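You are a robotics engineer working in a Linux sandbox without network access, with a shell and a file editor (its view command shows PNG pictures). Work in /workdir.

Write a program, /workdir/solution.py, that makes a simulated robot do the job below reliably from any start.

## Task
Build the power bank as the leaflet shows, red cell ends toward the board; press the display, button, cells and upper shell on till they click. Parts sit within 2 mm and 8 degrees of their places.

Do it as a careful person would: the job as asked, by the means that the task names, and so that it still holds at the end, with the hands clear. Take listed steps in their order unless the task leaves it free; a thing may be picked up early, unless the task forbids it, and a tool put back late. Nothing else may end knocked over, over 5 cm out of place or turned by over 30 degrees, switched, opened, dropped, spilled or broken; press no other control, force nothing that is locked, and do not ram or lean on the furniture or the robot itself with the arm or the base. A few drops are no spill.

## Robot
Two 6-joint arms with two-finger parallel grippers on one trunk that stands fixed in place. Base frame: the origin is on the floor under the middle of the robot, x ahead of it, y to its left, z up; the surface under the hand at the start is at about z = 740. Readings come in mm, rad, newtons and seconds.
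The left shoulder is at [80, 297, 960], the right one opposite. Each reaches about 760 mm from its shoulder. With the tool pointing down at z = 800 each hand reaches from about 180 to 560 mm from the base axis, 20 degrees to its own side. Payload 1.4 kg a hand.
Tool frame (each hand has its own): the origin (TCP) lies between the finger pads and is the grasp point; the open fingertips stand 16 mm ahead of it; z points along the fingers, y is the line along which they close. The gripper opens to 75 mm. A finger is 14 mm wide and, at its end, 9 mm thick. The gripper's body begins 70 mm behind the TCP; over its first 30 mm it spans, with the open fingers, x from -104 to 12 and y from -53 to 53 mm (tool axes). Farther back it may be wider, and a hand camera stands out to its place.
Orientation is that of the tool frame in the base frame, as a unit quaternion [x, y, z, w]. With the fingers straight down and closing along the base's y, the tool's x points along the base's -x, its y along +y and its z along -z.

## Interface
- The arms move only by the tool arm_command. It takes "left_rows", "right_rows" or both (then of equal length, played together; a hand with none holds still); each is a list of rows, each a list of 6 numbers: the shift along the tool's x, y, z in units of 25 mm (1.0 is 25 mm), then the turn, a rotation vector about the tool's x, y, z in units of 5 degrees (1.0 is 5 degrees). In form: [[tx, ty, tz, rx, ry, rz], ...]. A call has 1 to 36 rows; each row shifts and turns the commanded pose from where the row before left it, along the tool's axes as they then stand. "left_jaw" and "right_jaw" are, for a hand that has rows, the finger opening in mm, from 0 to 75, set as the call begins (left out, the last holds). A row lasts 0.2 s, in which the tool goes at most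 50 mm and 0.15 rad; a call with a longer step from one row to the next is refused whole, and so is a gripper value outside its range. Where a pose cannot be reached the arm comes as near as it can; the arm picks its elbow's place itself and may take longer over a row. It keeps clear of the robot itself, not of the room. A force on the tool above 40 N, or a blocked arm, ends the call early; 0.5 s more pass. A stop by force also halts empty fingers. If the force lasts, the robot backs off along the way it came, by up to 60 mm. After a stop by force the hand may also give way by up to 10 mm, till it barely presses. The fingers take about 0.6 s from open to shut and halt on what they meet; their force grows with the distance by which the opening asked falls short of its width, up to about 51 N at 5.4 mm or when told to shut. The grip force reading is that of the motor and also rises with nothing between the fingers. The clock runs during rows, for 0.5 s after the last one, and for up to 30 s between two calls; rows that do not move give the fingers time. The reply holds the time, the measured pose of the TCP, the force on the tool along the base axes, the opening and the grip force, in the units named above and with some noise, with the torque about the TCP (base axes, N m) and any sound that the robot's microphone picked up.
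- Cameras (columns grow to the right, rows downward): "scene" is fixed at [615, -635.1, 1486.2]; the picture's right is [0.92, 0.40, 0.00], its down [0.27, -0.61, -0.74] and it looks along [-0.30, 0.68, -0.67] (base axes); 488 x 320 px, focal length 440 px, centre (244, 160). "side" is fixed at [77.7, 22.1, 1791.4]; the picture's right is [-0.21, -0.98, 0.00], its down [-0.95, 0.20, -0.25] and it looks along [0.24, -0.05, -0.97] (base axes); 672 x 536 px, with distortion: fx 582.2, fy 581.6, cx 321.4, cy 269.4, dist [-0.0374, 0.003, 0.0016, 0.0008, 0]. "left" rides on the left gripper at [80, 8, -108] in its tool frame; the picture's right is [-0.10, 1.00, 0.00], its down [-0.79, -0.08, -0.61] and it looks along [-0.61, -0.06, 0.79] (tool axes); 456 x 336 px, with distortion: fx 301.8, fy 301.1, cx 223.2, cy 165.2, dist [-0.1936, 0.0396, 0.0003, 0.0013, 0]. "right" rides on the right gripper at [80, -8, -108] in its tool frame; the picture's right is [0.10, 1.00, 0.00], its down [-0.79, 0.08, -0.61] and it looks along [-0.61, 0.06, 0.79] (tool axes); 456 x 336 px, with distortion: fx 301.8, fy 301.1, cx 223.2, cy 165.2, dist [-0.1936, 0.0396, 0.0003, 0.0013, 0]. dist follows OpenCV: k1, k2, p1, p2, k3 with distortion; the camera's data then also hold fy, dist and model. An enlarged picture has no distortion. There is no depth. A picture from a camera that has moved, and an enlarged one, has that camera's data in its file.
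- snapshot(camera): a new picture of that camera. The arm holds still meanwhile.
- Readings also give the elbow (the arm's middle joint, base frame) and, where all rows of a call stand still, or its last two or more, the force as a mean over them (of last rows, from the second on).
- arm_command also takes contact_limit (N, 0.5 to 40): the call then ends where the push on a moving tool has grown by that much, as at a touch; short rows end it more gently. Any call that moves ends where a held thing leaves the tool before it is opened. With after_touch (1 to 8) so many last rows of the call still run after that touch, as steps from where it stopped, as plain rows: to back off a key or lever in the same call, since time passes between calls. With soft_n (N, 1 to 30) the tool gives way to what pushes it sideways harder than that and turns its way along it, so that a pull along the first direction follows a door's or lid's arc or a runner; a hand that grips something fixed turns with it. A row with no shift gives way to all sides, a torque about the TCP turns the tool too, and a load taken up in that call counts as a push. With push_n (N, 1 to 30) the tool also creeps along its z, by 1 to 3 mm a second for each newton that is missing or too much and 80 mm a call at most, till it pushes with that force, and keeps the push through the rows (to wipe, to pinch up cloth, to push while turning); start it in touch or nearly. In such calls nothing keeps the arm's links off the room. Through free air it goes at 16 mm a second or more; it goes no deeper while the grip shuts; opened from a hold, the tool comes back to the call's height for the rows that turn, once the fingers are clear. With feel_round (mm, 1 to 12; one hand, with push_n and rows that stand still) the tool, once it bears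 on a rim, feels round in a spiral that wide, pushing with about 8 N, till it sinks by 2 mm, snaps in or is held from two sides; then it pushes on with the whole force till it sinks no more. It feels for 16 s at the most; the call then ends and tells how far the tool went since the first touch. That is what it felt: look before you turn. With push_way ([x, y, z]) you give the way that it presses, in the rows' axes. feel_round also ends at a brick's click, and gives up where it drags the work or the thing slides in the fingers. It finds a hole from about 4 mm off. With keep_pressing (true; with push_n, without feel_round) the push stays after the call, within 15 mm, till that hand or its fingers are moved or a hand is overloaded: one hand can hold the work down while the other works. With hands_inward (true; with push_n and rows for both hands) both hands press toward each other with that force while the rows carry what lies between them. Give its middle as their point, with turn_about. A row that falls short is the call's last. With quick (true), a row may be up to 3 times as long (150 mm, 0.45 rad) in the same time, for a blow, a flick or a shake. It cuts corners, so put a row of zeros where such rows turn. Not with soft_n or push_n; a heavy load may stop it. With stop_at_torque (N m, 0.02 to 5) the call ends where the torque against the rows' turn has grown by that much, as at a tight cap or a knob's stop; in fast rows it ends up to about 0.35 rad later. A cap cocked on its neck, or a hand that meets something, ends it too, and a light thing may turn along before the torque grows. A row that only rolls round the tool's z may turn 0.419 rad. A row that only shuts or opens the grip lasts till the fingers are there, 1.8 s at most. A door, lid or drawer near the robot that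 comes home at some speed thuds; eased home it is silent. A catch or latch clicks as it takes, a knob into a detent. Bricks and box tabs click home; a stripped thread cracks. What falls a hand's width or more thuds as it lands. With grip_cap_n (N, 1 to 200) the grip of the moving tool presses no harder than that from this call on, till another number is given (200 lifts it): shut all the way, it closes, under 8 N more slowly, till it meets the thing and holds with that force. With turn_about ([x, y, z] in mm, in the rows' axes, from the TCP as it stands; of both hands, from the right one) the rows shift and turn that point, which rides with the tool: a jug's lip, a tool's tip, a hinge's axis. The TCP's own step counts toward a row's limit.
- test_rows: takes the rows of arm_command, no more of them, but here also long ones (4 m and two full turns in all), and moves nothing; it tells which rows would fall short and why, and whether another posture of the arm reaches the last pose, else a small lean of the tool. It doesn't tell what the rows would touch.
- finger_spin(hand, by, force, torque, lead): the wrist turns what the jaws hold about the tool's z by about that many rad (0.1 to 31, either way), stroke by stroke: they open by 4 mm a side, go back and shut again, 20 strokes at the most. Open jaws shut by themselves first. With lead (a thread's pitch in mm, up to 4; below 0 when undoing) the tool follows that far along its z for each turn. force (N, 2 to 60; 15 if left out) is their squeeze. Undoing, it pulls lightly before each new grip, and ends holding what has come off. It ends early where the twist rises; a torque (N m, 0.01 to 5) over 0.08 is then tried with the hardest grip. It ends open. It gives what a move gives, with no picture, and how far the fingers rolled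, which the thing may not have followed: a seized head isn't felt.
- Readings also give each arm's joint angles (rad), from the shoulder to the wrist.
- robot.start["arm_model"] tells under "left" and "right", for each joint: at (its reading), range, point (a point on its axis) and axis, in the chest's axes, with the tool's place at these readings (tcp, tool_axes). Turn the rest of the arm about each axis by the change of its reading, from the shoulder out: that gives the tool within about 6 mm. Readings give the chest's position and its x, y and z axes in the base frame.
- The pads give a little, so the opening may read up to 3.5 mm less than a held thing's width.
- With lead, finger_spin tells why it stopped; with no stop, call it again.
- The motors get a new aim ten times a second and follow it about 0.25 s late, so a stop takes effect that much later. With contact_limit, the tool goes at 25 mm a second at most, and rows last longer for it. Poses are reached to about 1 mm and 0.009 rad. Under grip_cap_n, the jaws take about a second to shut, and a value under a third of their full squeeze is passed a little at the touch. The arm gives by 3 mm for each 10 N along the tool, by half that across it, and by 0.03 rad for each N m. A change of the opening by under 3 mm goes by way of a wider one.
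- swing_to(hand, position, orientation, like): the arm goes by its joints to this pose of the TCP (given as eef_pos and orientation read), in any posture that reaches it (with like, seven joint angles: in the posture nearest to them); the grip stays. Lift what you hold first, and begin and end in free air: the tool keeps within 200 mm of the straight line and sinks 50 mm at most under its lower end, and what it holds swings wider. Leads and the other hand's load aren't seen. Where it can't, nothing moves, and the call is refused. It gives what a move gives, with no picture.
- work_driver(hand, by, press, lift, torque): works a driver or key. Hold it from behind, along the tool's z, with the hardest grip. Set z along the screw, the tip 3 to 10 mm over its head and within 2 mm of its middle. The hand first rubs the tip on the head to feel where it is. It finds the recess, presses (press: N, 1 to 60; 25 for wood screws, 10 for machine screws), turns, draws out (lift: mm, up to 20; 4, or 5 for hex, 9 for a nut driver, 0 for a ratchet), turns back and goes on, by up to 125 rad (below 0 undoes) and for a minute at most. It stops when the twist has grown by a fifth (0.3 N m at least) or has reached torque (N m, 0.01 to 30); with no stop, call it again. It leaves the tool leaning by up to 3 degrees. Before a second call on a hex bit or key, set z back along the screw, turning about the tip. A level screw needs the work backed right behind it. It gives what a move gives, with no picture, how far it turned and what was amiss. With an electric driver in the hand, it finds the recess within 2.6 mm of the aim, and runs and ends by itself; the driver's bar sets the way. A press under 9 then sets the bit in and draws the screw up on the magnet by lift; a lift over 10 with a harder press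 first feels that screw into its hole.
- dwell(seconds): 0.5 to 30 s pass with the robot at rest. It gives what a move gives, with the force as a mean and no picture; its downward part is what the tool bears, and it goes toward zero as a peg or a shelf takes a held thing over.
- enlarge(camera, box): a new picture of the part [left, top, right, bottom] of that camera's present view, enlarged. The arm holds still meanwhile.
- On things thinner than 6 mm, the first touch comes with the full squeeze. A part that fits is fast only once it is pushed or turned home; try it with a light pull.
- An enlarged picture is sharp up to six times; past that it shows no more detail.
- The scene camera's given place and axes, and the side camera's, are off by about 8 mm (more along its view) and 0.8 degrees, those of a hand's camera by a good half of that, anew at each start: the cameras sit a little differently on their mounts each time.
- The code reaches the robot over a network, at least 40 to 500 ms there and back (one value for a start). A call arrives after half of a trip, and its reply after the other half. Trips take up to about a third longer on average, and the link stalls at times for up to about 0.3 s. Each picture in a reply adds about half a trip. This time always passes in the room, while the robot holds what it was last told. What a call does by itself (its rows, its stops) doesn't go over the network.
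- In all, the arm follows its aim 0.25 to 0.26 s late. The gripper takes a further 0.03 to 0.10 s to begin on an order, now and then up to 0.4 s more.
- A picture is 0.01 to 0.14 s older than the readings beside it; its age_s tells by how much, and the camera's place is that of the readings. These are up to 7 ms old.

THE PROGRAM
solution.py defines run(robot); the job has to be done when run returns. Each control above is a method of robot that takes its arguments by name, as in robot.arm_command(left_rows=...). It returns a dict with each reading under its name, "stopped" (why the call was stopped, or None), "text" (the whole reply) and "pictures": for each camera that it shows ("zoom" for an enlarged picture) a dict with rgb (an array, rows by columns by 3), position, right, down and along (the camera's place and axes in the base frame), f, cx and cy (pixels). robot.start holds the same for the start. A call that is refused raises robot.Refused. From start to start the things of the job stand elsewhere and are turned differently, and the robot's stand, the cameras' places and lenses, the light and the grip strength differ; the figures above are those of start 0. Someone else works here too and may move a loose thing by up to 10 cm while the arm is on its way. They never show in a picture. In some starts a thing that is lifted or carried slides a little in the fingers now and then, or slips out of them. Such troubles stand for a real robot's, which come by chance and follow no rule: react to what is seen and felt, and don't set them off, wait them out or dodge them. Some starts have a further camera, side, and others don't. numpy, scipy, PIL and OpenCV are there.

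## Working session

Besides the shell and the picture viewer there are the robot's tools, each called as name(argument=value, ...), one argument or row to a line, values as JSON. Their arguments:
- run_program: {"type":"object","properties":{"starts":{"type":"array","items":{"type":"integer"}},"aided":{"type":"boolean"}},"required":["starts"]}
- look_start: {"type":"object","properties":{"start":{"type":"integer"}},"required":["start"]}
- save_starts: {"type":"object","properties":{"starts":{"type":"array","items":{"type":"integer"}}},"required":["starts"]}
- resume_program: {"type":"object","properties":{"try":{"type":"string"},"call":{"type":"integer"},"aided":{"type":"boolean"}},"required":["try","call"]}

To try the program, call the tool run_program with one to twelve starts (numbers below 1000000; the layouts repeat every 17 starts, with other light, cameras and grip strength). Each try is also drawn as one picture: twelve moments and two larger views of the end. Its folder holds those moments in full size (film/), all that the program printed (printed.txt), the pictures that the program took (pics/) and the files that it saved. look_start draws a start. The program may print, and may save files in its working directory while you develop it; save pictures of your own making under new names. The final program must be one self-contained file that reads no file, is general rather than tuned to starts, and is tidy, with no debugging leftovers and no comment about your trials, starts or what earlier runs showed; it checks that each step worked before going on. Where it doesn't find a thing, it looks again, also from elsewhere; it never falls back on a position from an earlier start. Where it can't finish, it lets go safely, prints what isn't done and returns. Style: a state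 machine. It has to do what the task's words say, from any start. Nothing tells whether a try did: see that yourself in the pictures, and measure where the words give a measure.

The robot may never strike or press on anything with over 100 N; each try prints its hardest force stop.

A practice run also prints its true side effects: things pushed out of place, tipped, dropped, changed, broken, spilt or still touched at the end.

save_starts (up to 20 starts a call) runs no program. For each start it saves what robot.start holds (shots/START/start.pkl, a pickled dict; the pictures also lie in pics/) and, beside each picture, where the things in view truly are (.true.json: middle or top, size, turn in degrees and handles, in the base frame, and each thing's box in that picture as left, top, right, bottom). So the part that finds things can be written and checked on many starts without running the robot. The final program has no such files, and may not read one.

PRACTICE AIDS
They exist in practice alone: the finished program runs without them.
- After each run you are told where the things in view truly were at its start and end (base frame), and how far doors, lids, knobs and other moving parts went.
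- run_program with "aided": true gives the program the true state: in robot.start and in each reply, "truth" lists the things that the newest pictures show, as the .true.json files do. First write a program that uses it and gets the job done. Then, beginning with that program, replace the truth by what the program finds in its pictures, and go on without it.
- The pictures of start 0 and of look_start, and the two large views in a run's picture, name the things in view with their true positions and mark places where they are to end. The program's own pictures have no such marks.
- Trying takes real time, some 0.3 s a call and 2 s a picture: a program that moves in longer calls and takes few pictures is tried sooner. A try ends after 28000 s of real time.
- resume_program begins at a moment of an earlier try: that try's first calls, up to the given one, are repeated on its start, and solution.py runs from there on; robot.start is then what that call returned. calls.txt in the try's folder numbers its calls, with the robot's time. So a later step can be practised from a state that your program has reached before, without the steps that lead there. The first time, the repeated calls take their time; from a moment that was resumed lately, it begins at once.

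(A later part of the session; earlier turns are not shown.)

```bash
cd /workdir; cat src/70_room.py; cat src/50_arm.py
```

```text
# ---------------------------------------------------------------------------
# The room about the hands: a map of heights
# ---------------------------------------------------------------------------

GRID = 2.0
HOVER = 7.0     # how far the hand keeps over what it is not to touch
MAP_X, MAP_Y = np.arange(0, 900, GRID), np.arange(-640, 640, GRID)
MAP_CELLS = np.stack(np.meshgrid(MAP_X, MAP_Y, indexing="ij"), -1)
BEAM_FRONT, BEAM_TOP, TRUNK_FRONT, COLUMN_RADIUS, COLUMN_TOP = 172.0, 880.0, 70.0, 90.0, 1050.0


def cells_of(points):
    rows = np.clip(((points[..., 0] - MAP_X[0]) / GRID + 0.5).astype(np.int32), 0, len(MAP_X) - 1)
    return rows, np.clip(((points[..., 1] - MAP_Y[0]) / GRID + 0.5).astype(np.int32), 0, len(MAP_Y) - 1)


def disc(radius):
    return cv2.getStructuringElement(cv2.MORPH_ELLIPSE, (2 * round(radius / GRID) + 1,) * 2)


def largest_outline(mask):
    """The convex outline of the largest patch in a mask."""
    outlines = cv2.findContours(mask, cv2.RETR_EXTERNAL, cv2.CHAIN_APPROX_SIMPLE)[0]
    return cv2.convexHull(max(outlines, key=cv2.contourArea, default=np.zeros((1, 1, 2), np.int32)))


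def finger_points(width):
    """Points on both fingers' faces, close together at the tips."""
    points = []
    for z in (16, 12, 8, 3, -5, -24, -52):
        back = np.interp(z, (-52, HEEL[2], 3, 13), (-66, HEEL[0], -16, -FINGER_WIDTH / 2))
        thick = np.interp(z, (-66, -14), (31, FINGER_THICKNESS))
        for x in np.linspace(back, FINGER_WIDTH / 2, 4 if z > 0 else 8):
            points += [(x, sign * (width / 2 + y), z) for sign in (1, -1) for y in (0, thick)]
    return np.array(points)


def finger_corners(width):
    """The outer corners of the fingers' tips and roots."""
    return np.vstack([box(0, both(FINGER_WIDTH / 2), both(width / 2 + FINGER_THICKNESS), FINGERTIP[2:])[1],
                      box(0, (-66, FINGER_WIDTH / 2), both(width / 2 + 31), (-52,))[1]])


def opening(T, least, most):
    """The widest opening between these two at which the fingers keep clear of the robot's beam."""
    widths = np.linspace(min(most, OPEN), min(least, OPEN), 12)
    return next((width for width in widths if apply(T, finger_corners(width))[:, 0].min() > BEAM_FRONT + 10), widths[-1])


BODY_POINTS = np.array([(x, y, z) for z in (-70, -100, -170) for x in np.linspace(-104, 12, 6)
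                        for y in np.linspace(-53, 53, 5) if z == -70 or x in (-104, 12) or abs(y) == 53])
CAMERA_POINTS = np.vstack([apply(camera_mount(sign), box(0, both(13), both(13), (-24, 1))[1]) for sign in (1, -1)])


class Room:
    """Where the hand cameras have seen bare bench or mat. All else behind it or beyond its far edges counts as tall."""

    def __init__(self):
        self.views, self.drawn = [], False
        self.bench, self.beneath = np.zeros((2, *MAP_CELLS.shape[:2]), bool)
        self.ground = np.full(MAP_CELLS.shape[:2], BENCH_TOP, np.float32)
        self.mat = np.zeros_like(self.ground)
        self.inside = np.full(MAP_CELLS.shape[:2], -100, np.float32)

    def add(self, arm, picture):
        """Keeps a picture, with the readings from which its camera's pose follows."""
        label = np.select([picture.covered(robot_shapes(arm), 9), picture.suits(BENCH) > 0.1, picture.suits(MAT) > 0.1], [0, 1, 2])
        self.views.append((arm, arm.joints, picture, np.uint8(label)))

    def draw(self, things):
        """Draws the map anew. What lies under these things counts as bench."""
        self.beneath |= Clearance(self, things).wide > BENCH_TOP + MAT_THICKNESS
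        cells = np.dstack([MAP_CELLS, np.full(MAP_CELLS.shape[:2], BENCH_TOP)])
        seen = np.zeros((3, *MAP_CELLS.shape[:2]), bool)
        for arm, joints, picture, label in self.views:
            picture.eye = arm.pose_at(joints) @ arm.mount.value
            found = cv2.remap(label, np.float32(picture.project(cells)), None, cv2.INTER_NEAREST)
            seen |= found == np.arange(3)[:, None, None]
        bench, mat = (cv2.morphologyEx(np.uint8(mask), cv2.MORPH_OPEN, disc(8)) for mask in seen[1:])
        mat = cv2.fillConvexPoly(np.zeros_like(mat), largest_outline(cv2.morphologyEx(mat, cv2.MORPH_CLOSE, disc(16))), 1)
        free = cv2.morphologyEx(bench | mat, cv2.MORPH_CLOSE, disc(44))
        under = self.beneath & cv2.fillConvexPoly(np.zeros_like(free), largest_outline(free), 1)
        bench, free = bench | under, free | under
        behind = free[cells_of(MAP_CELLS * np.linspace(0.3, 1, 40)[:, None, None, None])].any(0)
        corners = MAP_CELLS[tuple(cv2.approxPolyDP(largest_outline(free), 3, True)[:, 0].T[::-1])]
        for a, b in zip(corners, np.roll(corners, 1, 0)):
            outward = np.array([b[1] - a[1], a[0] - b[0]])
            outward *= np.sign(outward @ (a - corners.mean(0)))
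            if np.linalg.norm(outward) > 80 and outward @ a > 0:
                behind |= MAP_CELLS @ outward > a @ outward
        tall = cv2.morphologyEx(np.uint8(behind & (free == 0)), cv2.MORPH_OPEN, disc(16))
        self.inside = GRID * (cv2.distanceTransform(tall, cv2.DIST_L2, 5) - cv2.distanceTransform(1 - tall, cv2.DIST_L2, 5))
        self.drawn = True
        self.bench = (cv2.erode(bench, disc(8)) > 0) & (cv2.dilate(mat, disc(8)) == 0) & (cv2.erode(free, disc(24)) > 0)
        self.ground = np.float32(BENCH_TOP + MAT_THICKNESS * cv2.erode(mat, disc(6)))
        self.mat = np.float32((BENCH_TOP + MAT_THICKNESS) * cv2.dilate(mat, disc(4)))


class Clearance:
    """Rates hand poses against the room and some things in it."""

    def __init__(self, room, things):
        self.room = room
        tops, solids = np.zeros_like(room.ground), []
        for thing in things:
            T = thing.pose()
            solids += [apply(T, points) for _, points in thing.kind.solids]
        for points in sorted(solids, key=lambda points: points[:, 2].max()):
            cv2.fillConvexPoly(tops, cv2.convexHull(np.stack(cells_of(points)[::-1], -1)), points[:, 2].max())
        self.tops, self.near, self.about = tops, cv2.dilate(tops, disc(2)), cv2.dilate(tops, disc(8))
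        self.wide = np.maximum(cv2.dilate(tops, disc(12)) + HOVER, room.ground)

    def body_cost(self, poses, load):
        """The cost of how near the gripper's body, its camera and a load come to the bench, the robot and tall things.

        Tall things may lean back, as a card that stands there does, so a high point may reach over them at a price.
        """
        points = np.vstack([CAMERA_POINTS, BODY_POINTS, load]) @ poses[:, :3, :3].transpose(0, 2, 1) + poses[:, None, :3, 3]
        where, height = cells_of(points), points[..., 2] - BENCH_TOP
        inside = self.room.inside[where]
        low = (points[..., 2] - self.wide[where])[:, :points.shape[1] - len(load)].min(1)
        fouls = np.maximum((inside - 0.33 * height + 8).max(1), 1 - low)
        x, y, z = np.moveaxis(points, -1, 0)
        column = np.maximum(COLUMN_RADIUS - np.hypot(x - SHOULDER[0], np.abs(y) - SHOULDER[1]), TRUNK_FRONT - x)
        robot = np.maximum(np.minimum(BEAM_FRONT - x, BEAM_TOP - z), np.minimum(column, COLUMN_TOP - z)).max(1)
        fouls = np.maximum(fouls, robot)
        return (np.where(fouls > 0, 50 + fouls, 0) + np.clip(inside.max(1) + 25, 0, None) / 15
                + np.clip(3 - low / 4, 0, 3) + np.clip(4 + robot / 5, 0, 4))

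    def finger_cost(self, poses, width):
        """The cost of how near the fingers come to other things while they open from this width."""
        cost = 0.0
        for play, tops, margin, price in ((5, self.tops, 2, 8.0), (9, self.tops, 2, 3.0), (9, self.near, 2, 3.0),
                                          (16, self.about, 2, 0.5), (12, self.room.mat, -0.5, 2.0)):
            points = finger_points(min(width + play, OPEN)) @ poses[:, :3, :3].transpose(0, 2, 1) + poses[:, None, :3, 3]
            cost = cost + price * (points[..., 2] < tops[cells_of(points)] + margin).sum(1) ** 0.25
        return cost

    def play(self, T, width):
        """How much wider than a part the fingers can be on their way down to it."""
        for play, tops in ((18, self.about), (13, self.about), (9, self.near)):
            points = apply(T, np.vstack([finger_points(width + more) for more in (6, play + 2)]))
            if (points[:, 2] > tops[cells_of(points)] + 2).all():
                return play
        return 6

    def lift(self, T, width):
        """How far a hand has to rise from a pose to hover over all things, with its fingers at any opening up to this."""
        points = apply(T, np.vstack([finger_points(opening) for opening in np.linspace(0, min(width, OPEN), 4)]))
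        return float((self.wide[cells_of(points)] - points[:, 2]).max())

    def cost(self, arm, poses, width):
        cost = arm.reach_cost(poses) + 2 * (1 + poses[:, 2, 2])
        cost += arm.reach_cost(shift(z=20) @ poses) + np.minimum(arm.reach_cost(shift(z=50) @ poses), 3)
        some = np.flatnonzero(np.isfinite(cost))
        for part in np.array_split(some, 1 + len(some) // 2000):
            cost[part] += self.body_cost(poses[part], finger_corners(min(width + 18, OPEN))) + self.finger_cost(poses[part], width)
        return cost


# ---------------------------------------------------------------------------
# The arms. Joints: azimuth, shoulder, elbow, wrist pitch, wrist tilt, roll
# ---------------------------------------------------------------------------

SHOULDER = np.array([60.0, 300.0, 960.0])
SHOULDER_OUT, UPPER_ARM, FOREARM, FOREARM_BEND, WRIST_LINK = 20.0, 264.0, 252.2, 0.2402, 74.0
WRIST_IN_TOOL = np.array([-44.05, 0.0, -166.3])
JOINT_LOW = np.array([-2.4, -1.45, 0.55, -1.45, -1.4, -1.95])
JOINT_HIGH = np.array([2.4, 1.95, 2.95, 1.45, 1.4, 1.95])
USUAL_PLACE = (400.0, 300.0, 760.0)
EASY_ELBOW = 1.15     # an arm that is stretched farther is hard to steer
JOINT_DRAG = np.array([0, 0.013, 0.010, 0.010, 0, 0])
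DITHER = np.array([0.02, 0, 0, 0, 0.035, 0.04])
PLAY = np.array([1.2, 1.2, 1.2, 0.005, 0.005, 0.005])
MOST_TRIM = np.array([10, 10, 14, 0.05, 0.05, 0.05])
SETTLE_DROP = 25.0
CLEAR_HEIGHT = 870.0
OPEN = 75.0


def hand_pose(position, yaw=0.0, lean=0.0):
    """Fingers down and the camera toward the robot; a lean above zero points the fingers away from the camera."""
    return pose(position) @ turn(Z, yaw) @ turn(Y, math.pi - lean)


def tool_at(joints, sign):
    azimuth, shoulder, elbow, wrist, tilt, roll = joints.tolist()
    fore, pitch = shoulder + elbow - FOREARM_BEND, shoulder + elbow + wrist
    out = SHOULDER_OUT + UPPER_ARM * math.sin(shoulder) + FOREARM * math.sin(fore) + WRIST_LINK * math.sin(pitch)
    up = UPPER_ARM * math.cos(shoulder) + FOREARM * math.cos(fore) + WRIST_LINK * math.cos(pitch)
    axes = rot((0, 0, azimuth)) @ rot((0, pitch, 0)) @ rot((tilt, 0, 0)) @ rot((0, 0, roll))
    centre = SHOULDER * (1, sign, 1) + (out * math.cos(azimuth), out * math.sin(azimuth), up)
    return pose(centre - axes @ WRIST_IN_TOOL, axes)


def joints_for(T, sign, least_elbow=FOREARM_BEND):
    """The joints that bring the tool to a pose, or as near as the stretched arm comes; for one pose or many."""
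    x, z = T[..., :3, 0], T[..., :3, 2]
    centre = T[..., :3, 3] + T[..., :3, :3] @ WRIST_IN_TOOL - SHOULDER * (1, sign, 1)
    azimuth = np.arctan2(centre[..., 1], centre[..., 0])
    c, s = np.cos(azimuth), np.sin(azimuth)
    pitch = np.arctan2(z[..., 0] * c + z[..., 1] * s, z[..., 2]) % (2 * math.pi)
    tilt = np.arcsin(np.clip(z[..., 0] * s - z[..., 1] * c, -1, 1))
    out = np.hypot(centre[..., 0], centre[..., 1]) - SHOULDER_OUT - WRIST_LINK * np.sin(pitch)
    up = centre[..., 2] - WRIST_LINK * np.cos(pitch)
    bend = np.arccos(np.clip((out ** 2 + up ** 2 - UPPER_ARM ** 2 - FOREARM ** 2) / (2 * UPPER_ARM * FOREARM), -1, 1))
    bend = np.maximum(bend, least_elbow - FOREARM_BEND)
    shoulder = np.arctan2(out, up) - np.arctan2(FOREARM * np.sin(bend), UPPER_ARM + FOREARM * np.cos(bend))
    elbow = bend + FOREARM_BEND
    unrolled = np.stack([np.cos(pitch) * c, np.cos(pitch) * s, -np.sin(pitch)], -1)
    roll = np.arctan2((np.cross(unrolled, x) * z).sum(-1), (unrolled * x).sum(-1))
    return np.stack([azimuth, shoulder, elbow, pitch - shoulder - elbow, tilt, roll], -1)


def camera_mount(sign):
    position = np.array([80.0, 8.0 * sign, -108.0])
    along = unit(-4 * Z - position)
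    right = unit(np.cross(along, Z))
    return pose(position, np.c_[right, np.cross(along, right), along])


def between(A, B, step=30.0, angle=0.12):
    """Poses on the straight way from A to B, B included."""
    way, swing = B[:3, 3] - A[:3, 3], rotvec(inv(A) @ B)
    count = max(1, math.ceil(max(np.linalg.norm(way) / step, np.linalg.norm(swing) / angle)))
    return [pose(A[:3, 3] + way * k / count, A[:3, :3] @ rot(swing * k / count)) for k in range(1, count + 1)]


class Blocked(Exception):
    """A move was stopped on its way."""


class Arm:
    """One arm with its hand camera. Its methods take true poses; `command` is what the robot has been told."""

    def __init__(self, robot, belief, side):
        self.robot, self.belief, self.side = robot, belief, side
        self.sign = 1 if side == "left" else -1
        self.lens = robot.start["pictures"][side]
        self.size = np.array(np.shape(self.lens["rgb"])[1::-1])
        self.offsets = belief.add(np.zeros(6), [0.015, 0.018, 0.02, 0.05, 0.035, 0.045])
        self.sag = belief.add(np.zeros(4), [0.015, 0.02, 0.02, 0.025])
        # In front of the shoulder the tool is about where it is read, whatever the joints' offsets: the stand makes up for them.
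        usual = joints_for(hand_pose(USUAL_PLACE), 1)
        self.stand = belief.add(-2 * Z, [2.5, 2.5, 4])
        belief.assign(self.stand, lambda: self.stand.value + (tool_at(usual, 1) - tool_at(usual + self.offsets.value, 1))[:3, 3])
        self.play = belief.add(np.eye(4), PLAY)
        self.mount = belief.add(camera_mount(self.sign), [3.5, 3.5, 5, 0.005, 0.005, 0.005])
        self.balance = self.joints = self.angles = None
        self.trim = np.zeros(6)
        self.clicked = self.knows_fingers = False
        self.take(robot.start)
        self.command = tool_at(self.joints, self.sign)

    def take(self, reply):
        """Takes in a reply's readings. The farther the arm has gone, the less holds of what was known of its play."""
        self.angles = a = [float(angle) for angle in reply[self.side + "_joint angles"]]
        joints = np.array([-self.sign * a[0], a[1], a[3], a[4], self.sign * (math.pi / 2 - a[5]), -self.sign * a[6]])
        if self.joints is not None:
            keep = math.exp(-np.linalg.norm((joints - self.joints) * (4, 4, 3, 2, 2, 1)))
            self.play.value = untwist(keep * twist(self.play.value))
            self.belief.loosen(self.play, PLAY * math.sqrt(1.08 - keep ** 2), keep)
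        self.joints, self.width, self.push = joints, reply[self.side + "_width"], reply[self.side + "_force"][2]
        self.listen(reply)

    def listen(self, reply):
        heard = " ".join(line for line in reply["text"].splitlines() if line.startswith("heard"))
        self.clicked |= "snap" in heard or "click" in heard

    def bend(self, joints):
        """By how much the true joints differ from their readings."""
        _, shoulder, elbow, wrist, tilt, _ = joints.tolist()
        hand = 0.5 * math.sin(shoulder + elbow + wrist)
        fore = hand + 0.85 * math.sin(shoulder + elbow - FOREARM_BEND) - 0.7
        levers = np.array([fore + 0.9 * math.sin(shoulder) - 0.5, fore, hand, 0.3 * math.sin(tilt)])
        return self.offsets.value + np.r_[0, self.sag.value * levers, 0]

    def pose_at(self, joints):
        """The tool's true pose at these readings, but for the play."""
        return pose(self.stand.value) @ tool_at(joints + self.bend(joints), self.sign)

    def true_joints(self, poses):
        return joints_for(pose(-self.stand.value) @ poses, self.sign)

    def pose(self):
        return self.pose_at(self.joints) @ self.play.value

    def eye(self):
        return self.pose() @ self.mount.value

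    def reach_cost(self, poses):
        """Low where the arm has room to move about these poses, endless where it cannot take them."""
        joints = self.true_joints(poses)
        readings = joints - self.offsets.value
        spare = np.minimum(readings - JOINT_LOW, JOINT_HIGH - readings).min(-1)
        possible = (spare > 0) & (joints[..., 2] > JOINT_LOW[2]) & (poses[..., 1, 3] * self.sign > -140)
        stretch = np.clip((EASY_ELBOW - readings[..., 2]) / 0.16, 0, None)
        return np.where(possible, np.clip(1 - spare / 0.2, 0, 1) ** 2 + stretch ** 2, np.inf)

    def reading_for(self, T, sinking=0):
        """The read pose for a true one, with what friction takes while the tool sinks (1), rises (-1) or rests (0)."""
        joints = self.true_joints(T)
        drag = JOINT_DRAG * np.tanh((self.true_joints(shift(z=-1) @ T) - joints) / 4e-4)
        return tool_at(joints - self.bend(joints) + sinking * drag, self.sign)

    def aim(self, T, sinking=0, lead=None):
        """The command for a true pose."""
        lead = self.trim if lead is None else lead
        command = shift(*lead[:3]) @ self.reading_for(T, sinking) @ pose(rotation=rot(lead[3:]))
        low, high = JOINT_LOW - 0.04, JOINT_HIGH + 0.04
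        return tool_at(np.clip(joints_for(command, self.sign, low[2]), low, high), self.sign)

    def gets_to(self, T):
        """Whether the joints' limits let the tool come within a little of a true pose."""
        return distance(self.pose_at(joints_for(self.aim(T, 0, np.zeros(6)), self.sign)), T) < 2.5

    def lead(self):
        """How far the command lies ahead of the tool: a shift along the base's axes and a turn about the tool's."""
        read = self.reading_for(self.pose())
        return np.r_[self.command[:3, 3] - read[:3, 3], rotvec(inv(read) @ self.command)]

    def retrim(self, gain=1.0):
        """After settling, learns how far the command has to lie from where the tool is to be."""
        self.trim = np.clip(self.trim + gain * (self.lead() - self.trim), -MOST_TRIM, MOST_TRIM)

    def rows(self, commands):
        steps = [twist(inv(A) @ B) for A, B in zip([self.command, *commands], commands)]
        return {self.side + "_rows": (steps / np.repeat([25, 5 * DEG], 3)).tolist()}

    def can_follow(self, commands, onward=None):
        """Asks whether these commands are in reach and, with a pose to go on to, the way there and the swaying on it."""
        some = commands[::-1 - len(commands) // 30][::-1]
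        for T in () if onward is None else (some[-1], self.aim(shift(z=SETTLE_DROP + 10) @ onward), self.aim(onward)):
            some += [tool_at(joints_for(T, self.sign) + sway * DITHER, self.sign) for sway in (-1, 1)]
        return "every row is in reach" in self.robot.test_rows(**self.rows(some))["text"]

    def send(self, commands, **options):
        steps = []
        for T in commands:
            steps += between(steps[-1] if steps else self.command, T, 40, 0.145)
        for first in range(0, len(steps), 36):
            some = steps[first:first + 36]
            reply = self.robot.arm_command(**self.rows(some), **options)
            self.command = some[-1]
            self.take(reply)
            if reply["stopped"] or "out of reach" in reply["text"]:
                raise Blocked(f"the {self.side} arm was stopped: {reply['stopped'] or 'out of reach'}")

    def swing(self, T):
        """Goes to a pose in free air by the joints. The command, which drifts with the rows, is then known exactly again."""
        command = self.aim(T)
        self.take(self.robot.swing_to(hand=self.side, like=self.angles, position=command[:3, 3].tolist(),
                                      orientation=Rotation.from_matrix(command[:3, :3]).as_quat().tolist()))
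        self.command = command

    def back_off(self):
        """After a stop, at which the robot has changed its command: gets clear and finds the command again."""
        outward = unit((self.pose()[:3, 3] - SHOULDER * (1, self.sign, 1)) * (1, 1, 0))
        rise = np.clip(CLEAR_HEIGHT - self.pose()[2, 3], 0, 60)
        for way in (rise * Z, 30 * (X + Z), 30 * (outward + Z), 30 * (Z - outward), 40 * X):
            self.command = tool_at(self.joints, self.sign)
            with contextlib.suppress(Blocked):
                self.send([shift(*way * share) @ self.command for share in (0.1, 0.3, 0.6, 1, 1)])
            with contextlib.suppress(self.robot.Refused):
                return self.swing(self.pose())

    def settle(self, T):
        """Comes down onto a pose, swaying less and less, so that friction leaves the arm alike each time.

        Like all fine moves, it ends with the strain taken off the joints, which would else creep on.
        """
        rests = 1 - np.arange(25) / 24
        sinking = [joints_for(self.aim(shift(z=SETTLE_DROP * rest) @ T, 1), self.sign) for rest in rests]
        sways = [tool_at(joints + DITHER * rests[k] * (-1) ** (k // 2), self.sign) for k, joints in enumerate(sinking)]
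        self.send(sways + 2 * sways[-1:] + [self.aim(T)])

    def move_by(self, way, step=2.5):
        """Goes on in a straight line from a settled pose."""
        here, lead = self.pose(), self.lead()
        goal = pose(way) @ here
        path = [self.aim(T, -unit(way)[2], lead) for T in [here] + between(here, goal, step)]
        self.send(path + 2 * path[-1:] + [self.aim(goal, 0, lead)])

    def lower_to(self, height):
        """Goes down till the tool is at this height or something holds it back; gives the mm that are left."""
        top, sent = self.pose()[2, 3], 0.0
        friction = max(np.linalg.norm(self.pose()[:2, 3] - SHOULDER[:2] * (1, self.sign)) / 50, 8)
        while (left := self.pose()[2, 3] - height) > 0.8 and sent - (top - height - left) < friction:
            step = left - 2 if left > 6 else max(left, 1.5)
            self.move_by(-step * Z)
            sent += step
        return left

    def lift_to(self, height):
        """Goes straight up till the tool is at least at this height."""
        for _ in range(3):
            if (left := height - self.pose()[2, 3]) > 0:
                self.move_by((left + 6) * Z, 4)

    def press(self, force, lowest):
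        """Pushes down till a click is heard, the force is reached or the tool has sunk too far; then eases off."""
        lead = self.lead()
        command = self.aim(self.pose(), 1, lead)
        for depth in np.arange(3, 3 * force, 3):
            if self.clicked or self.push > force or self.pose()[2, 3] < lowest:
                break
            self.send([shift(z=-depth) @ command] * 2)
        self.send(between(self.command, self.aim(self.pose(), 0, lead), 8))

    def jaws(self, width, force=200):
        self.send([self.command], **{self.side + "_jaw": float(np.clip(width, 0, OPEN))}, grip_cap_n=force)

    def pixels(self, points):
        """Where points lie in the camera's own, distorted view, in shares of its width and height."""
        local = apply(inv(self.eye()), points)
        flat = np.clip(local[:, :2] / np.maximum(local[:, 2:], 20), -1, 1)
        square = (flat ** 2).sum(1, keepdims=True)
        k1, k2 = self.lens.get("dist", np.zeros(2))[:2]
        return ((self.lens["cx"], self.lens["cy"]) + self.lens["f"] * flat * (1 + k1 * square + k2 * square ** 2)) / self.size

    def picture(self, points=None, margin=0.0):
        """A new picture, enlarged so far that it just shows these points and so many mm about them."""
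        middle, share = np.full(2, 0.5), 1.0
        if points is not None:
            pad = margin * self.lens["f"] / max(np.median(apply(inv(self.eye()), points)[:, 2]), 20) / self.size
            low, high = np.clip(self.pixels(points).min(0) - pad, 0, 1), np.clip(self.pixels(points).max(0) + pad, 0, 1)
            share = max((high - low).max(), 0.2)
            middle = np.clip((low + high) / 2, share / 2, 1 - share / 2)
        frame = np.rint(np.r_[(middle - share / 2) * self.size, (middle + share / 2) * self.size]).astype(int)
        reply = self.robot.enlarge(camera=self.side, box=frame.tolist())
        self.listen(reply)
        data = reply["pictures"]["zoom"]
        if self.balance is None:
            self.balance = bench_tone(data["rgb"])
        return Picture(data, USUAL_BENCH_TONE if self.balance is None else self.balance, self.eye())
```

```bash
cd /workdir; sed -n 1,420p src/90_job.py
```

```text
# ---------------------------------------------------------------------------
# The job, as a state machine: each state is a method that returns the next one
# ---------------------------------------------------------------------------

GENTLE_FORCE, GRIP_FORCE = 5.0, 20.0
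SEAT_TOLERANCE = 1.5
PARK, PARK_LEAN = (300, 295, 1160), 48 * DEG
# Rounds of poses from which the left hand looks over the bench: position, yaw and lean. The right hand mirrors them.
SURVEYS = ((((220, 110, 980), 40, 8), ((260, 170, 1000), 0, -6), ((390, 170, 1000), 0, 0), ((465, 150, 1000), 0, 16)),
           (((240, 290, 980), -25, 6), ((220, 100, 970), 45, 8), ((310, 130, 980), 45, 10), ((470, 160, 990), 15, 18)),
           (((200, 230, 940), 0, -8), ((260, 20, 970), -40, 14), ((380, 190, 970), 45, 14), ((390, 190, 960), 25, 12)),
           (((290, 40, 970), -25, -8), ((270, 280, 970), 15, -8), ((410, 270, 980), 10, 6), ((430, 30, 980), -20, 8)))
# Where a part does not go in, it is tried so many mm off along the tool's x and y.
NUDGES = ((0, 0), (0, 0), (1, 0), (-1, 0), (0, 0.8), (0, -0.8), (2, 0), (-2, 0))


def parked(arm):
    return hand_pose(np.multiply(PARK, (1, arm.sign, 1)), 0, PARK_LEAN)


class NoWay(Blocked):
    """A move was not begun, as the arm could not have followed it."""


class Dropped(Exception):
    """The part has left the fingers."""


class Job:
    def __init__(self, robot):
        self.robot, self.world, self.room = robot, World(robot), Room()
        self.finder, self.planner = Finder(self.world), Planner(self.world, self.room)
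        self.shell, self.seated = self.world.shell, self.world.seated
        self.steps = list(STEPS)    # those that are still to be done
        self.busy = None            # the arm that is out over the bench
        self.move = None
        self.tries = Counter()
        self.trouble = None

    def run(self):
        state = self.start
        while state is not None:
            try:
                state = state()
            except (Blocked, Dropped, ValueError, self.robot.Refused) as trouble:
                print(f"Interrupted: {trouble}")
                stops, state = self.count("stop", 0.5 if isinstance(trouble, NoWay) else 1), self.recover
                if stops >= 12:
                    self.trouble = "the arms are stopped again and again"
                if stops >= 18:
                    break
        left = ", ".join(kind.name for kind, _ in self.steps)
        print(f"Not done, as {self.trouble}. Still to be fitted: {left}." if left else "The power bank is built.")

    # -- Helpers --------------------------------------------------------------

    def count(self, what, weight=1):
        """Counts a try of something in the present step; gives the number of tries before it."""
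        self.tries[len(self.seated), what] += weight
        return self.tries[len(self.seated), what] - weight

    def stop(self, reason):
        self.trouble = reason
        return self.finish

    def holding(self):
        return self.move is not None and self.move.thing.carrier is self.move.arm

    def slipped(self):
        return self.holding() and self.move.arm.width < (2 if self.move.grasp.rough else self.move.width - 2.5)

    def missing(self):
        """The kinds to be sought: at first all that lack a part, then only those that the step cannot do without."""
        if self.tries[len(self.seated), "survey"] <= (1 if self.seated else 2):
            return [thing.kind for thing in self.world.things if not thing.known]
        return [kind for kind in (LOWER, self.steps[0][0]) if not any(t.known for t in self.world.loose(kind))]

    def unconfirmed(self):
        kinds = {LOWER, UPPER} & {LOWER, self.steps[0][0]}
        return [thing for thing in self.world.riders(None) if thing.kind in kinds and not thing.confirmed]

    def seat(self, height=0.0):
        return self.shell.pose() @ shift(z=height) @ self.steps[0][1]

    def hand_for(self, T):
        """The pose of the hand that holds its part at T."""
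        return T @ inv(self.move.thing.node.value)

    def tips_at(self, point):
        """The pose of the hand, turned as it held its part, with the fingertips at a point given in the seat's frame."""
        return self.seat() @ pose(point, self.move.grasp.G[:3, :3]) @ shift(*-FINGERTIP)

    def grip_pose(self, lift=0.0):
        """The hand's pose for the planned grasp, or so far over it."""
        thing, grasp = self.move.thing, self.move.grasp
        return shift(z=lift) @ workable((thing.pose() @ grasp.G)[None], grasp.width, thing.points()[:, 2].min())[0][0]

    def park(self):
        if self.busy is not None:
            self.travel(self.busy, parked(self.busy))
        self.busy = None

    def travel(self, arm, goal, width=None, onward=None):
        """Brings a hand to a goal, from which it may have to go on to another pose, and opens it so wide."""
        if self.busy is not arm:
            self.park()
        self.busy, arm.trim = arm, arm.trim / 2
        if width is not None and width < arm.width - 3:
            arm.jaws(width)
        ways = ([arm.aim(T) for T in route] for route in self.planner.routes(arm, goal))
        way = next((way for way in ways if arm.can_follow(way, onward)), None)
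        if way is None:
            self.planner.failures.append((arm, goal if onward is None else onward, 10))
            raise NoWay(f"the {arm.side} arm finds no way")
        arm.send(way + way[-1:])
        with contextlib.suppress(self.robot.Refused):
            arm.swing(goal)
        if width is not None and width > arm.width + 3:
            arm.jaws(width)

    def look_from(self, arm, view):
        self.travel(arm, view, None if self.world.riders(arm) else OPEN)
        picture = arm.picture()
        self.world.find_fingers(arm)
        picture.eye = arm.eye()
        self.room.add(arm, picture)
        self.finder.spot(arm, picture)

    def align(self, wanted, look, points, tolerance):
        """Settles the hand on the pose wanted() till, after look(), these points of the hand are near enough."""
        arm = self.move.arm
        for attempt in range(12):
            if not arm.gets_to(wanted()):
                return False
            arm.settle(wanted())
            if not look():
                return False
            error = np.linalg.norm((apply(arm.pose(), points) - apply(wanted(), points))[:, :2], axis=1).max()
            note("align", attempt, error, twist(inv(wanted()) @ arm.pose()))
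            if error > 15 and attempt > 1:
                return False
            arm.retrim(1.0 if error > 3 else max(1 / (1 + 0.7 * attempt), 0.35))
            if error < tolerance * (1 + attempt / 6):
                return True
        return False

    def release_height(self):
        """How far over its seat the part has to be let go, for the fingertips to clear what is in the shell."""
        across = self.move.arm.width / 2 + np.arange(1, FINGER_THICKNESS + 1.5)
        tips = [FINGERTIP + (x, y, 0) for x in np.linspace(*both(FINGER_WIDTH / 2), 15) for y in (*across, *-across)]
        tips = apply(inv(self.shell.pose()) @ self.hand_for(self.seat()), tips)
        sky = tips[0] + 1e5 * Z
        sunk = (1 - self.world.whole_shape(self.shell).cast(sky, tips - sky)[0].min()) * 1e5
        return max(self.move.thing.kind.release, sunk)

    def see_load(self, picture=None):
        """Feels and looks whether the part is still held as it was; tells whether it can go into the shell so."""
        thing, arm, grasp = self.move.thing, self.move.arm, self.move.grasp
        if self.slipped():
            raise Dropped(f"the {thing.kind.name} slipped out")
        seen = picture is not None and self.world.measure(arm, thing, picture, 6)
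        if not (seen or self.world.see(arm, thing) or self.world.see(arm, thing, 16)):
            return False
        slid = apply(inv(thing.node.value), FINGERTIP) - apply(grasp.G, FINGERTIP)
        note("in hand", slid, rotvec(thing.node.value @ grasp.G) / DEG, self.release_height() if self.move.direct else "")
        return (self.move.direct and np.abs(slid).max() < 6 and slid[2] < 2.5
                and np.linalg.norm(rotvec(thing.node.value @ grasp.G)) < 0.3 and self.release_height() < thing.kind.entry - 2.5)

    def see_load_and_seat(self):
        thing, arm = self.move.thing, self.move.arm
        around = apply(self.seat(), box(0, both(32), both(32), (0, 10))[1])
        picture = arm.picture(np.vstack([around, thing.points()]), 6)
        return self.see_load(picture) and self.world.measure(arm, self.shell, picture, 9)

    def caught(self, height):
        """Feels and looks whether the part has been held back, led aside or tipped on its way down to a height."""
        thing, arm, held = self.move.thing, self.move.arm, self.move.thing.node.value
        x, y, z = (inv(self.seat(height)) @ thing.pose())[:3, 3]
        if z > 2.5 or math.hypot(x, y) > 6:
            return True
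        if not (self.world.see(arm, thing) or self.world.see(arm, thing, 16)):
            return False
        corners = thing.kind.shape.corners
        proud = (apply(thing.pose(), corners) - apply(self.seat(height), corners))[:, 2].max()
        note("caught?", True, twist(inv(self.seat(height)) @ thing.pose()), proud)
        tipped = thing.kind is CELL and angle_between(held[:3, 0], thing.node.value[:3, 0]) > 1.8 * DEG
        return tipped or proud > (2.5 if thing.kind is UPPER else 5)

    def propped(self):
        return self.move.thing.kind is CELL and abs(self.move.thing.pose()[2, 0]) > 6 * DEG

    def let_go(self, play):
        thing, arm = self.move.thing, self.move.arm
        arm.jaws(arm.width + 1 + 2 * play)
        thing.hand_to(None)
        thing.loosen(2, 0.1, 1)
        self.rise()

    def rise(self):
        """Lifts the empty fingers straight out and clear of all things, then opens them to clear the view."""
        arm = self.move.arm
        arm.lift_to(arm.pose()[2, 3] + max(self.planner.clearance().lift(arm.pose(), OPEN), 16))
        arm.jaws(opening(arm.pose(), arm.width, OPEN))

    def shun(self, price=3):
        """Makes the next plans avoid the pose in which the hand is."""
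        self.planner.failures.append((self.busy, self.busy.pose(), price))
        return self.choose

    # -- States ---------------------------------------------------------------

    def start(self):
        for arm in self.world.arms:
            self.busy = arm
            arm.swing(parked(arm))
        self.busy = None
        return self.survey

    def survey(self):
        """Looks over the whole bench; later, where there are leads and elsewhere, till what is missing has been found."""
        first, number = not self.room.drawn, self.count("survey")
        if number > 2 * len(SURVEYS):
            return self.stop(f"the {self.missing()[0].name} was not found")
        views = [] if first else [self.planner.view_of(place) for place in self.finder.best_leads(self.missing())]
        views += [(arm, hand_pose(np.multiply(position, (1, arm.sign, 1)), yaw * arm.sign * DEG, lean * DEG))
                  for arm in sorted(self.world.arms, key=lambda arm: arm is not self.busy)
                  for position, yaw, lean in SURVEYS[number % len(SURVEYS)]]
        for arm, view in views:
            if first or self.missing() and self.planner.clearance().cost(arm, view[None], OPEN)[0] < HOPELESS / 2:
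                with contextlib.suppress(NoWay):
                    self.look_from(arm, view)
        self.room.draw([thing for thing in self.world.riders(None) if not self.seated and number < 3])
        return self.choose

    def study(self):
        """Makes sure which way a shell lies, from where all of it shows."""
        thing = self.unconfirmed()[0]
        arm, view = self.planner.view_of(thing.middle())
        self.travel(arm, view, None if self.world.riders(arm) else OPEN)
        self.finder.confirm(arm, thing)
        return self.choose if thing.confirmed else self.shun

    def choose(self):
        steps = self.steps
        if not steps:
            return self.finish
        if self.missing() or not self.room.drawn:
            return self.survey
        if self.unconfirmed() and self.count("study") < 6:
            return self.study
        if self.holding():
            return self.carry
        kind = steps[0][0]
        if self.count("plan") > 30:
            return self.stop(f"the {kind.name} did not go in")
        things = [thing for thing in self.world.loose(kind) if thing.known]
        for thing, (number, (_, seat)) in itertools.product(things, enumerate(steps)):
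            if kind is steps[number][0] is CELL and self.world.lies_in(thing, seat) and self.count("fallen in") % 5 < 3:
                steps.insert(0, steps.pop(number))
                self.move = self.planner.touch(thing, self.seat())
                return self.attend
        strays = self.world.lying_on(self.shell)
        self.move = self.planner.plan([thing for thing in things if thing in strays] or things, steps)
        if strays and strays[0].kind is not kind and self.count("stray") < 3:
            self.move = self.planner.removal(strays[0], steps)
        awkward = self.planner.shell_costs(self.shell.pose()[None], steps)[0]
        if awkward > AWKWARD and not strays and self.count("shift") < 4:
            better = self.planner.plan([self.shell], steps)
            if better.cost < min(4 * awkward, HOPELESS / 2):
                self.move = better
        thing = self.move.thing
        note("MOVE", thing.kind.name, self.move.arm.side, "r" if self.move.grasp.rough else thing.kind.grasps.index(self.move.grasp), self.move.direct, self.move.cost)
        if self.move.cost > HOPELESS:
            if self.count("hopeless") >= 4:
                return self.stop(f"the {kind.name} is out of reach")
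            self.finder.forget(thing)
            return self.survey
        alike = inv(thing.pose()) @ self.move.origin
        self.world.belief.assign(thing.node, lambda: thing.node.value @ alike)
        return self.approach

    def approach(self):
        thing, arm, planned = self.move.thing, self.move.arm, self.grip_pose()
        width = opening(planned, self.move.grasp.width + 18, self.move.grasp.width + 36)
        self.move.hover = self.planner.clearance().lift(planned, width)
        self.travel(arm, self.grip_pose(self.move.hover) @ shift(z=-33), width, planned)
        self.world.find_fingers(arm)
        if thing in self.world.lying_on(self.shell):
            self.world.see(arm, self.shell, 16)
        if not self.finder.confirm(arm, thing):
            return self.shun if self.count("doubt") else self.choose
        return self.grip if arm.gets_to(self.grip_pose()) and distance(planned, self.grip_pose()) < 10 else self.choose

    def grip(self):
        thing, arm, grasp = self.move.thing, self.move.arm, self.move.grasp
        tolerance = 2.0 if grasp.rough else 1.4
        if not self.align(lambda: self.grip_pose(self.move.hover), lambda: self.world.see(arm, thing), [FINGERTIP], tolerance):
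            return self.shun
        arm.jaws(grasp.width + self.planner.clearance(thing).play(self.grip_pose(), grasp.width))
        left = arm.lower_to(self.grip_pose()[2, 3])
        note("at grip", twist(inv(self.grip_pose()) @ arm.pose()))
        for force in (GENTLE_FORCE, GRIP_FORCE)[not grasp.rough:] if left < 3 else ():
            arm.jaws(0, force)
        note("width", arm.width)
        if not (2 if grasp.rough else grasp.width - 3.5) < arm.width < grasp.width + 1.5:
            arm.jaws(max(grasp.width, arm.width) + 9)
            thing.loosen(3, 0.15, 0.5)
            self.rise()
            return self.shun
        self.move.width = arm.width
        thing.grip(arm, grasp)
        arm.lift_to(arm.pose()[2, 3] + max(self.move.hover, 20))
        return self.carry

    def carry(self):
        """Brings the part over its seat, if it can go in as it is held."""
        thing, arm = self.move.thing, self.move.arm
        if not (self.see_load() and self.count("carry") < 12
                and self.planner.can_seat(arm, self.hand_for(self.seat()), self.move.grasp.width)):
            if self.move.direct:
                self.planner.failures.append((arm, self.seat() @ self.move.grasp.G, 1))
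            return self.set_aside
        over = self.hand_for(self.seat(thing.kind.entry + 35)) @ shift(y=40 * (thing.kind is UPPER))
        self.travel(arm, over, onward=self.hand_for(self.seat()))
        if not self.world.see(arm, self.shell, 10):
            self.finder.lose(arm, self.shell)
            return self.choose
        return self.insert

    def set_aside(self):
        """Sets the part down on bare bench, to take it anew."""
        thing, arm = self.move.thing, self.move.arm
        self.room.draw([])
        place = self.planner.place_for(self.move, self.steps)

        def down(height=0.0):
            T = workable(self.hand_for(place)[None], self.move.grasp.width, BENCH_TOP)[0][0]
            points = np.vstack([apply(thing.node.value, thing.kind.shape.points), TIP_CORNERS])
            return shift(z=BENCH_TOP + height - apply(T, points)[:, 2].min()) @ T

        self.travel(arm, down(40), onward=down())
        self.see_load()
        arm.settle(down(14))
        arm.retrim()
        arm.lower_to(down(-1)[2, 3])
        self.let_go(6)
        if self.trouble:
            return self.finish
        thing.rest(Ground())
        self.finder.confirm(arm, thing)
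        if thing.kind.face_down(thing.pose()) is not thing.kind.face_down(place):
            self.planner.topples[self.move.grasp.manner()] += 1
        note("set aside", thing.known, twist(inv(place) @ thing.pose()))
        return self.choose

    def insert(self):
        thing, arm, kind = self.move.thing, self.move.arm, self.move.thing.kind
        nudge = shift(*NUDGES[self.tries[len(self.seated), "miss"] % len(NUDGES)])
        corners = apply(thing.node.value, kind.shape.corners)
        # A cell keeps a little away from the bar, whose edge would catch it; the rib at its other end guides it.
        shy = shift(x=0.6 * np.sign(self.steps[0][1][0, 3]) * (kind is CELL))

        def over(aside=0.0):
            return self.hand_for(self.seat(kind.entry + HOVER) @ shy) @ nudge @ shift(y=aside)

        if kind is UPPER:
            # It hides the lower shell, so the hand lines up beside it and goes the rest of the way by its readings.
            aligned = (self.align(lambda: over(32), self.see_load_and_seat, corners, 2.5)
                       and self.align(over, self.see_load, corners, 1.0))
        else:
            aligned = self.align(over, self.see_load_and_seat, corners, 0.7)
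        if not aligned:
            return self.carry
        arm.clicked, release = False, self.release_height()
        arm.lower_to(self.hand_for(self.seat(release))[2, 3])
        note("down", arm.pose()[2, 3] - self.hand_for(self.seat(release))[2, 3], twist(inv(self.seat()) @ thing.pose()), arm.push, arm.clicked)
        if kind.click and not kind.release:
            arm.press(min(kind.click, 15), self.hand_for(self.seat(-3))[2, 3])
            note("pressed", twist(inv(self.seat()) @ thing.pose()), arm.clicked)
        if not arm.clicked and self.caught(release):
            arm.move_by((kind.entry + HOVER) * Z, 4)
            if self.count("miss") % 5 < 4:
                return self.insert
            self.shun()
            return self.set_aside
        self.let_go(kind.play)
        return self.inspect

    def attend(self):
        """Goes to a cell that has fallen into a seat, to bring it home from there."""
        thing, arm, grasp = self.move.thing, self.move.arm, self.move.grasp
        note("ATTEND", arm.side, twist(inv(self.seat()) @ thing.pose()))
        self.travel(arm, self.seat(CELL.entry + 35) @ grasp.G, OPEN, self.seat() @ grasp.G)
        for looked_at in (self.shell, thing):
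            if not self.world.see(arm, looked_at, 10):
                self.finder.lose(arm, looked_at)
                return self.choose
        if not self.world.lies_in(thing, self.steps[0][1]):
            return self.choose
        arm.clicked = any(either.clicked for either in self.world.arms)
        return self.inspect if arm.clicked else self.push if self.propped() else self.press

    def inspect(self):
        thing, arm, kind = self.move.thing, self.move.arm, self.move.thing.kind
        seat = self.steps[0][1]
        error = self.world.seat_error(arm, thing, seat)
        note("INSPECT", kind.name, error, twist(inv(seat) @ thing.node.value), arm.clicked)
        if arm.clicked if kind.click else error < SEAT_TOLERANCE:
            thing.put(seat, self.shell, np.zeros(6))
            self.seated.append(thing)
            self.steps.pop(0)
            for either in self.world.arms:
                either.clicked = False
            return self.choose
        if error < 18 and self.propped() and self.count("push") % 6 < 5:
            return self.push
        if error < 6 and self.count("press") % 4 < 2 + (kind is CELL):
            return self.press
        thing.hand_to(None)
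        if error == math.inf:
```

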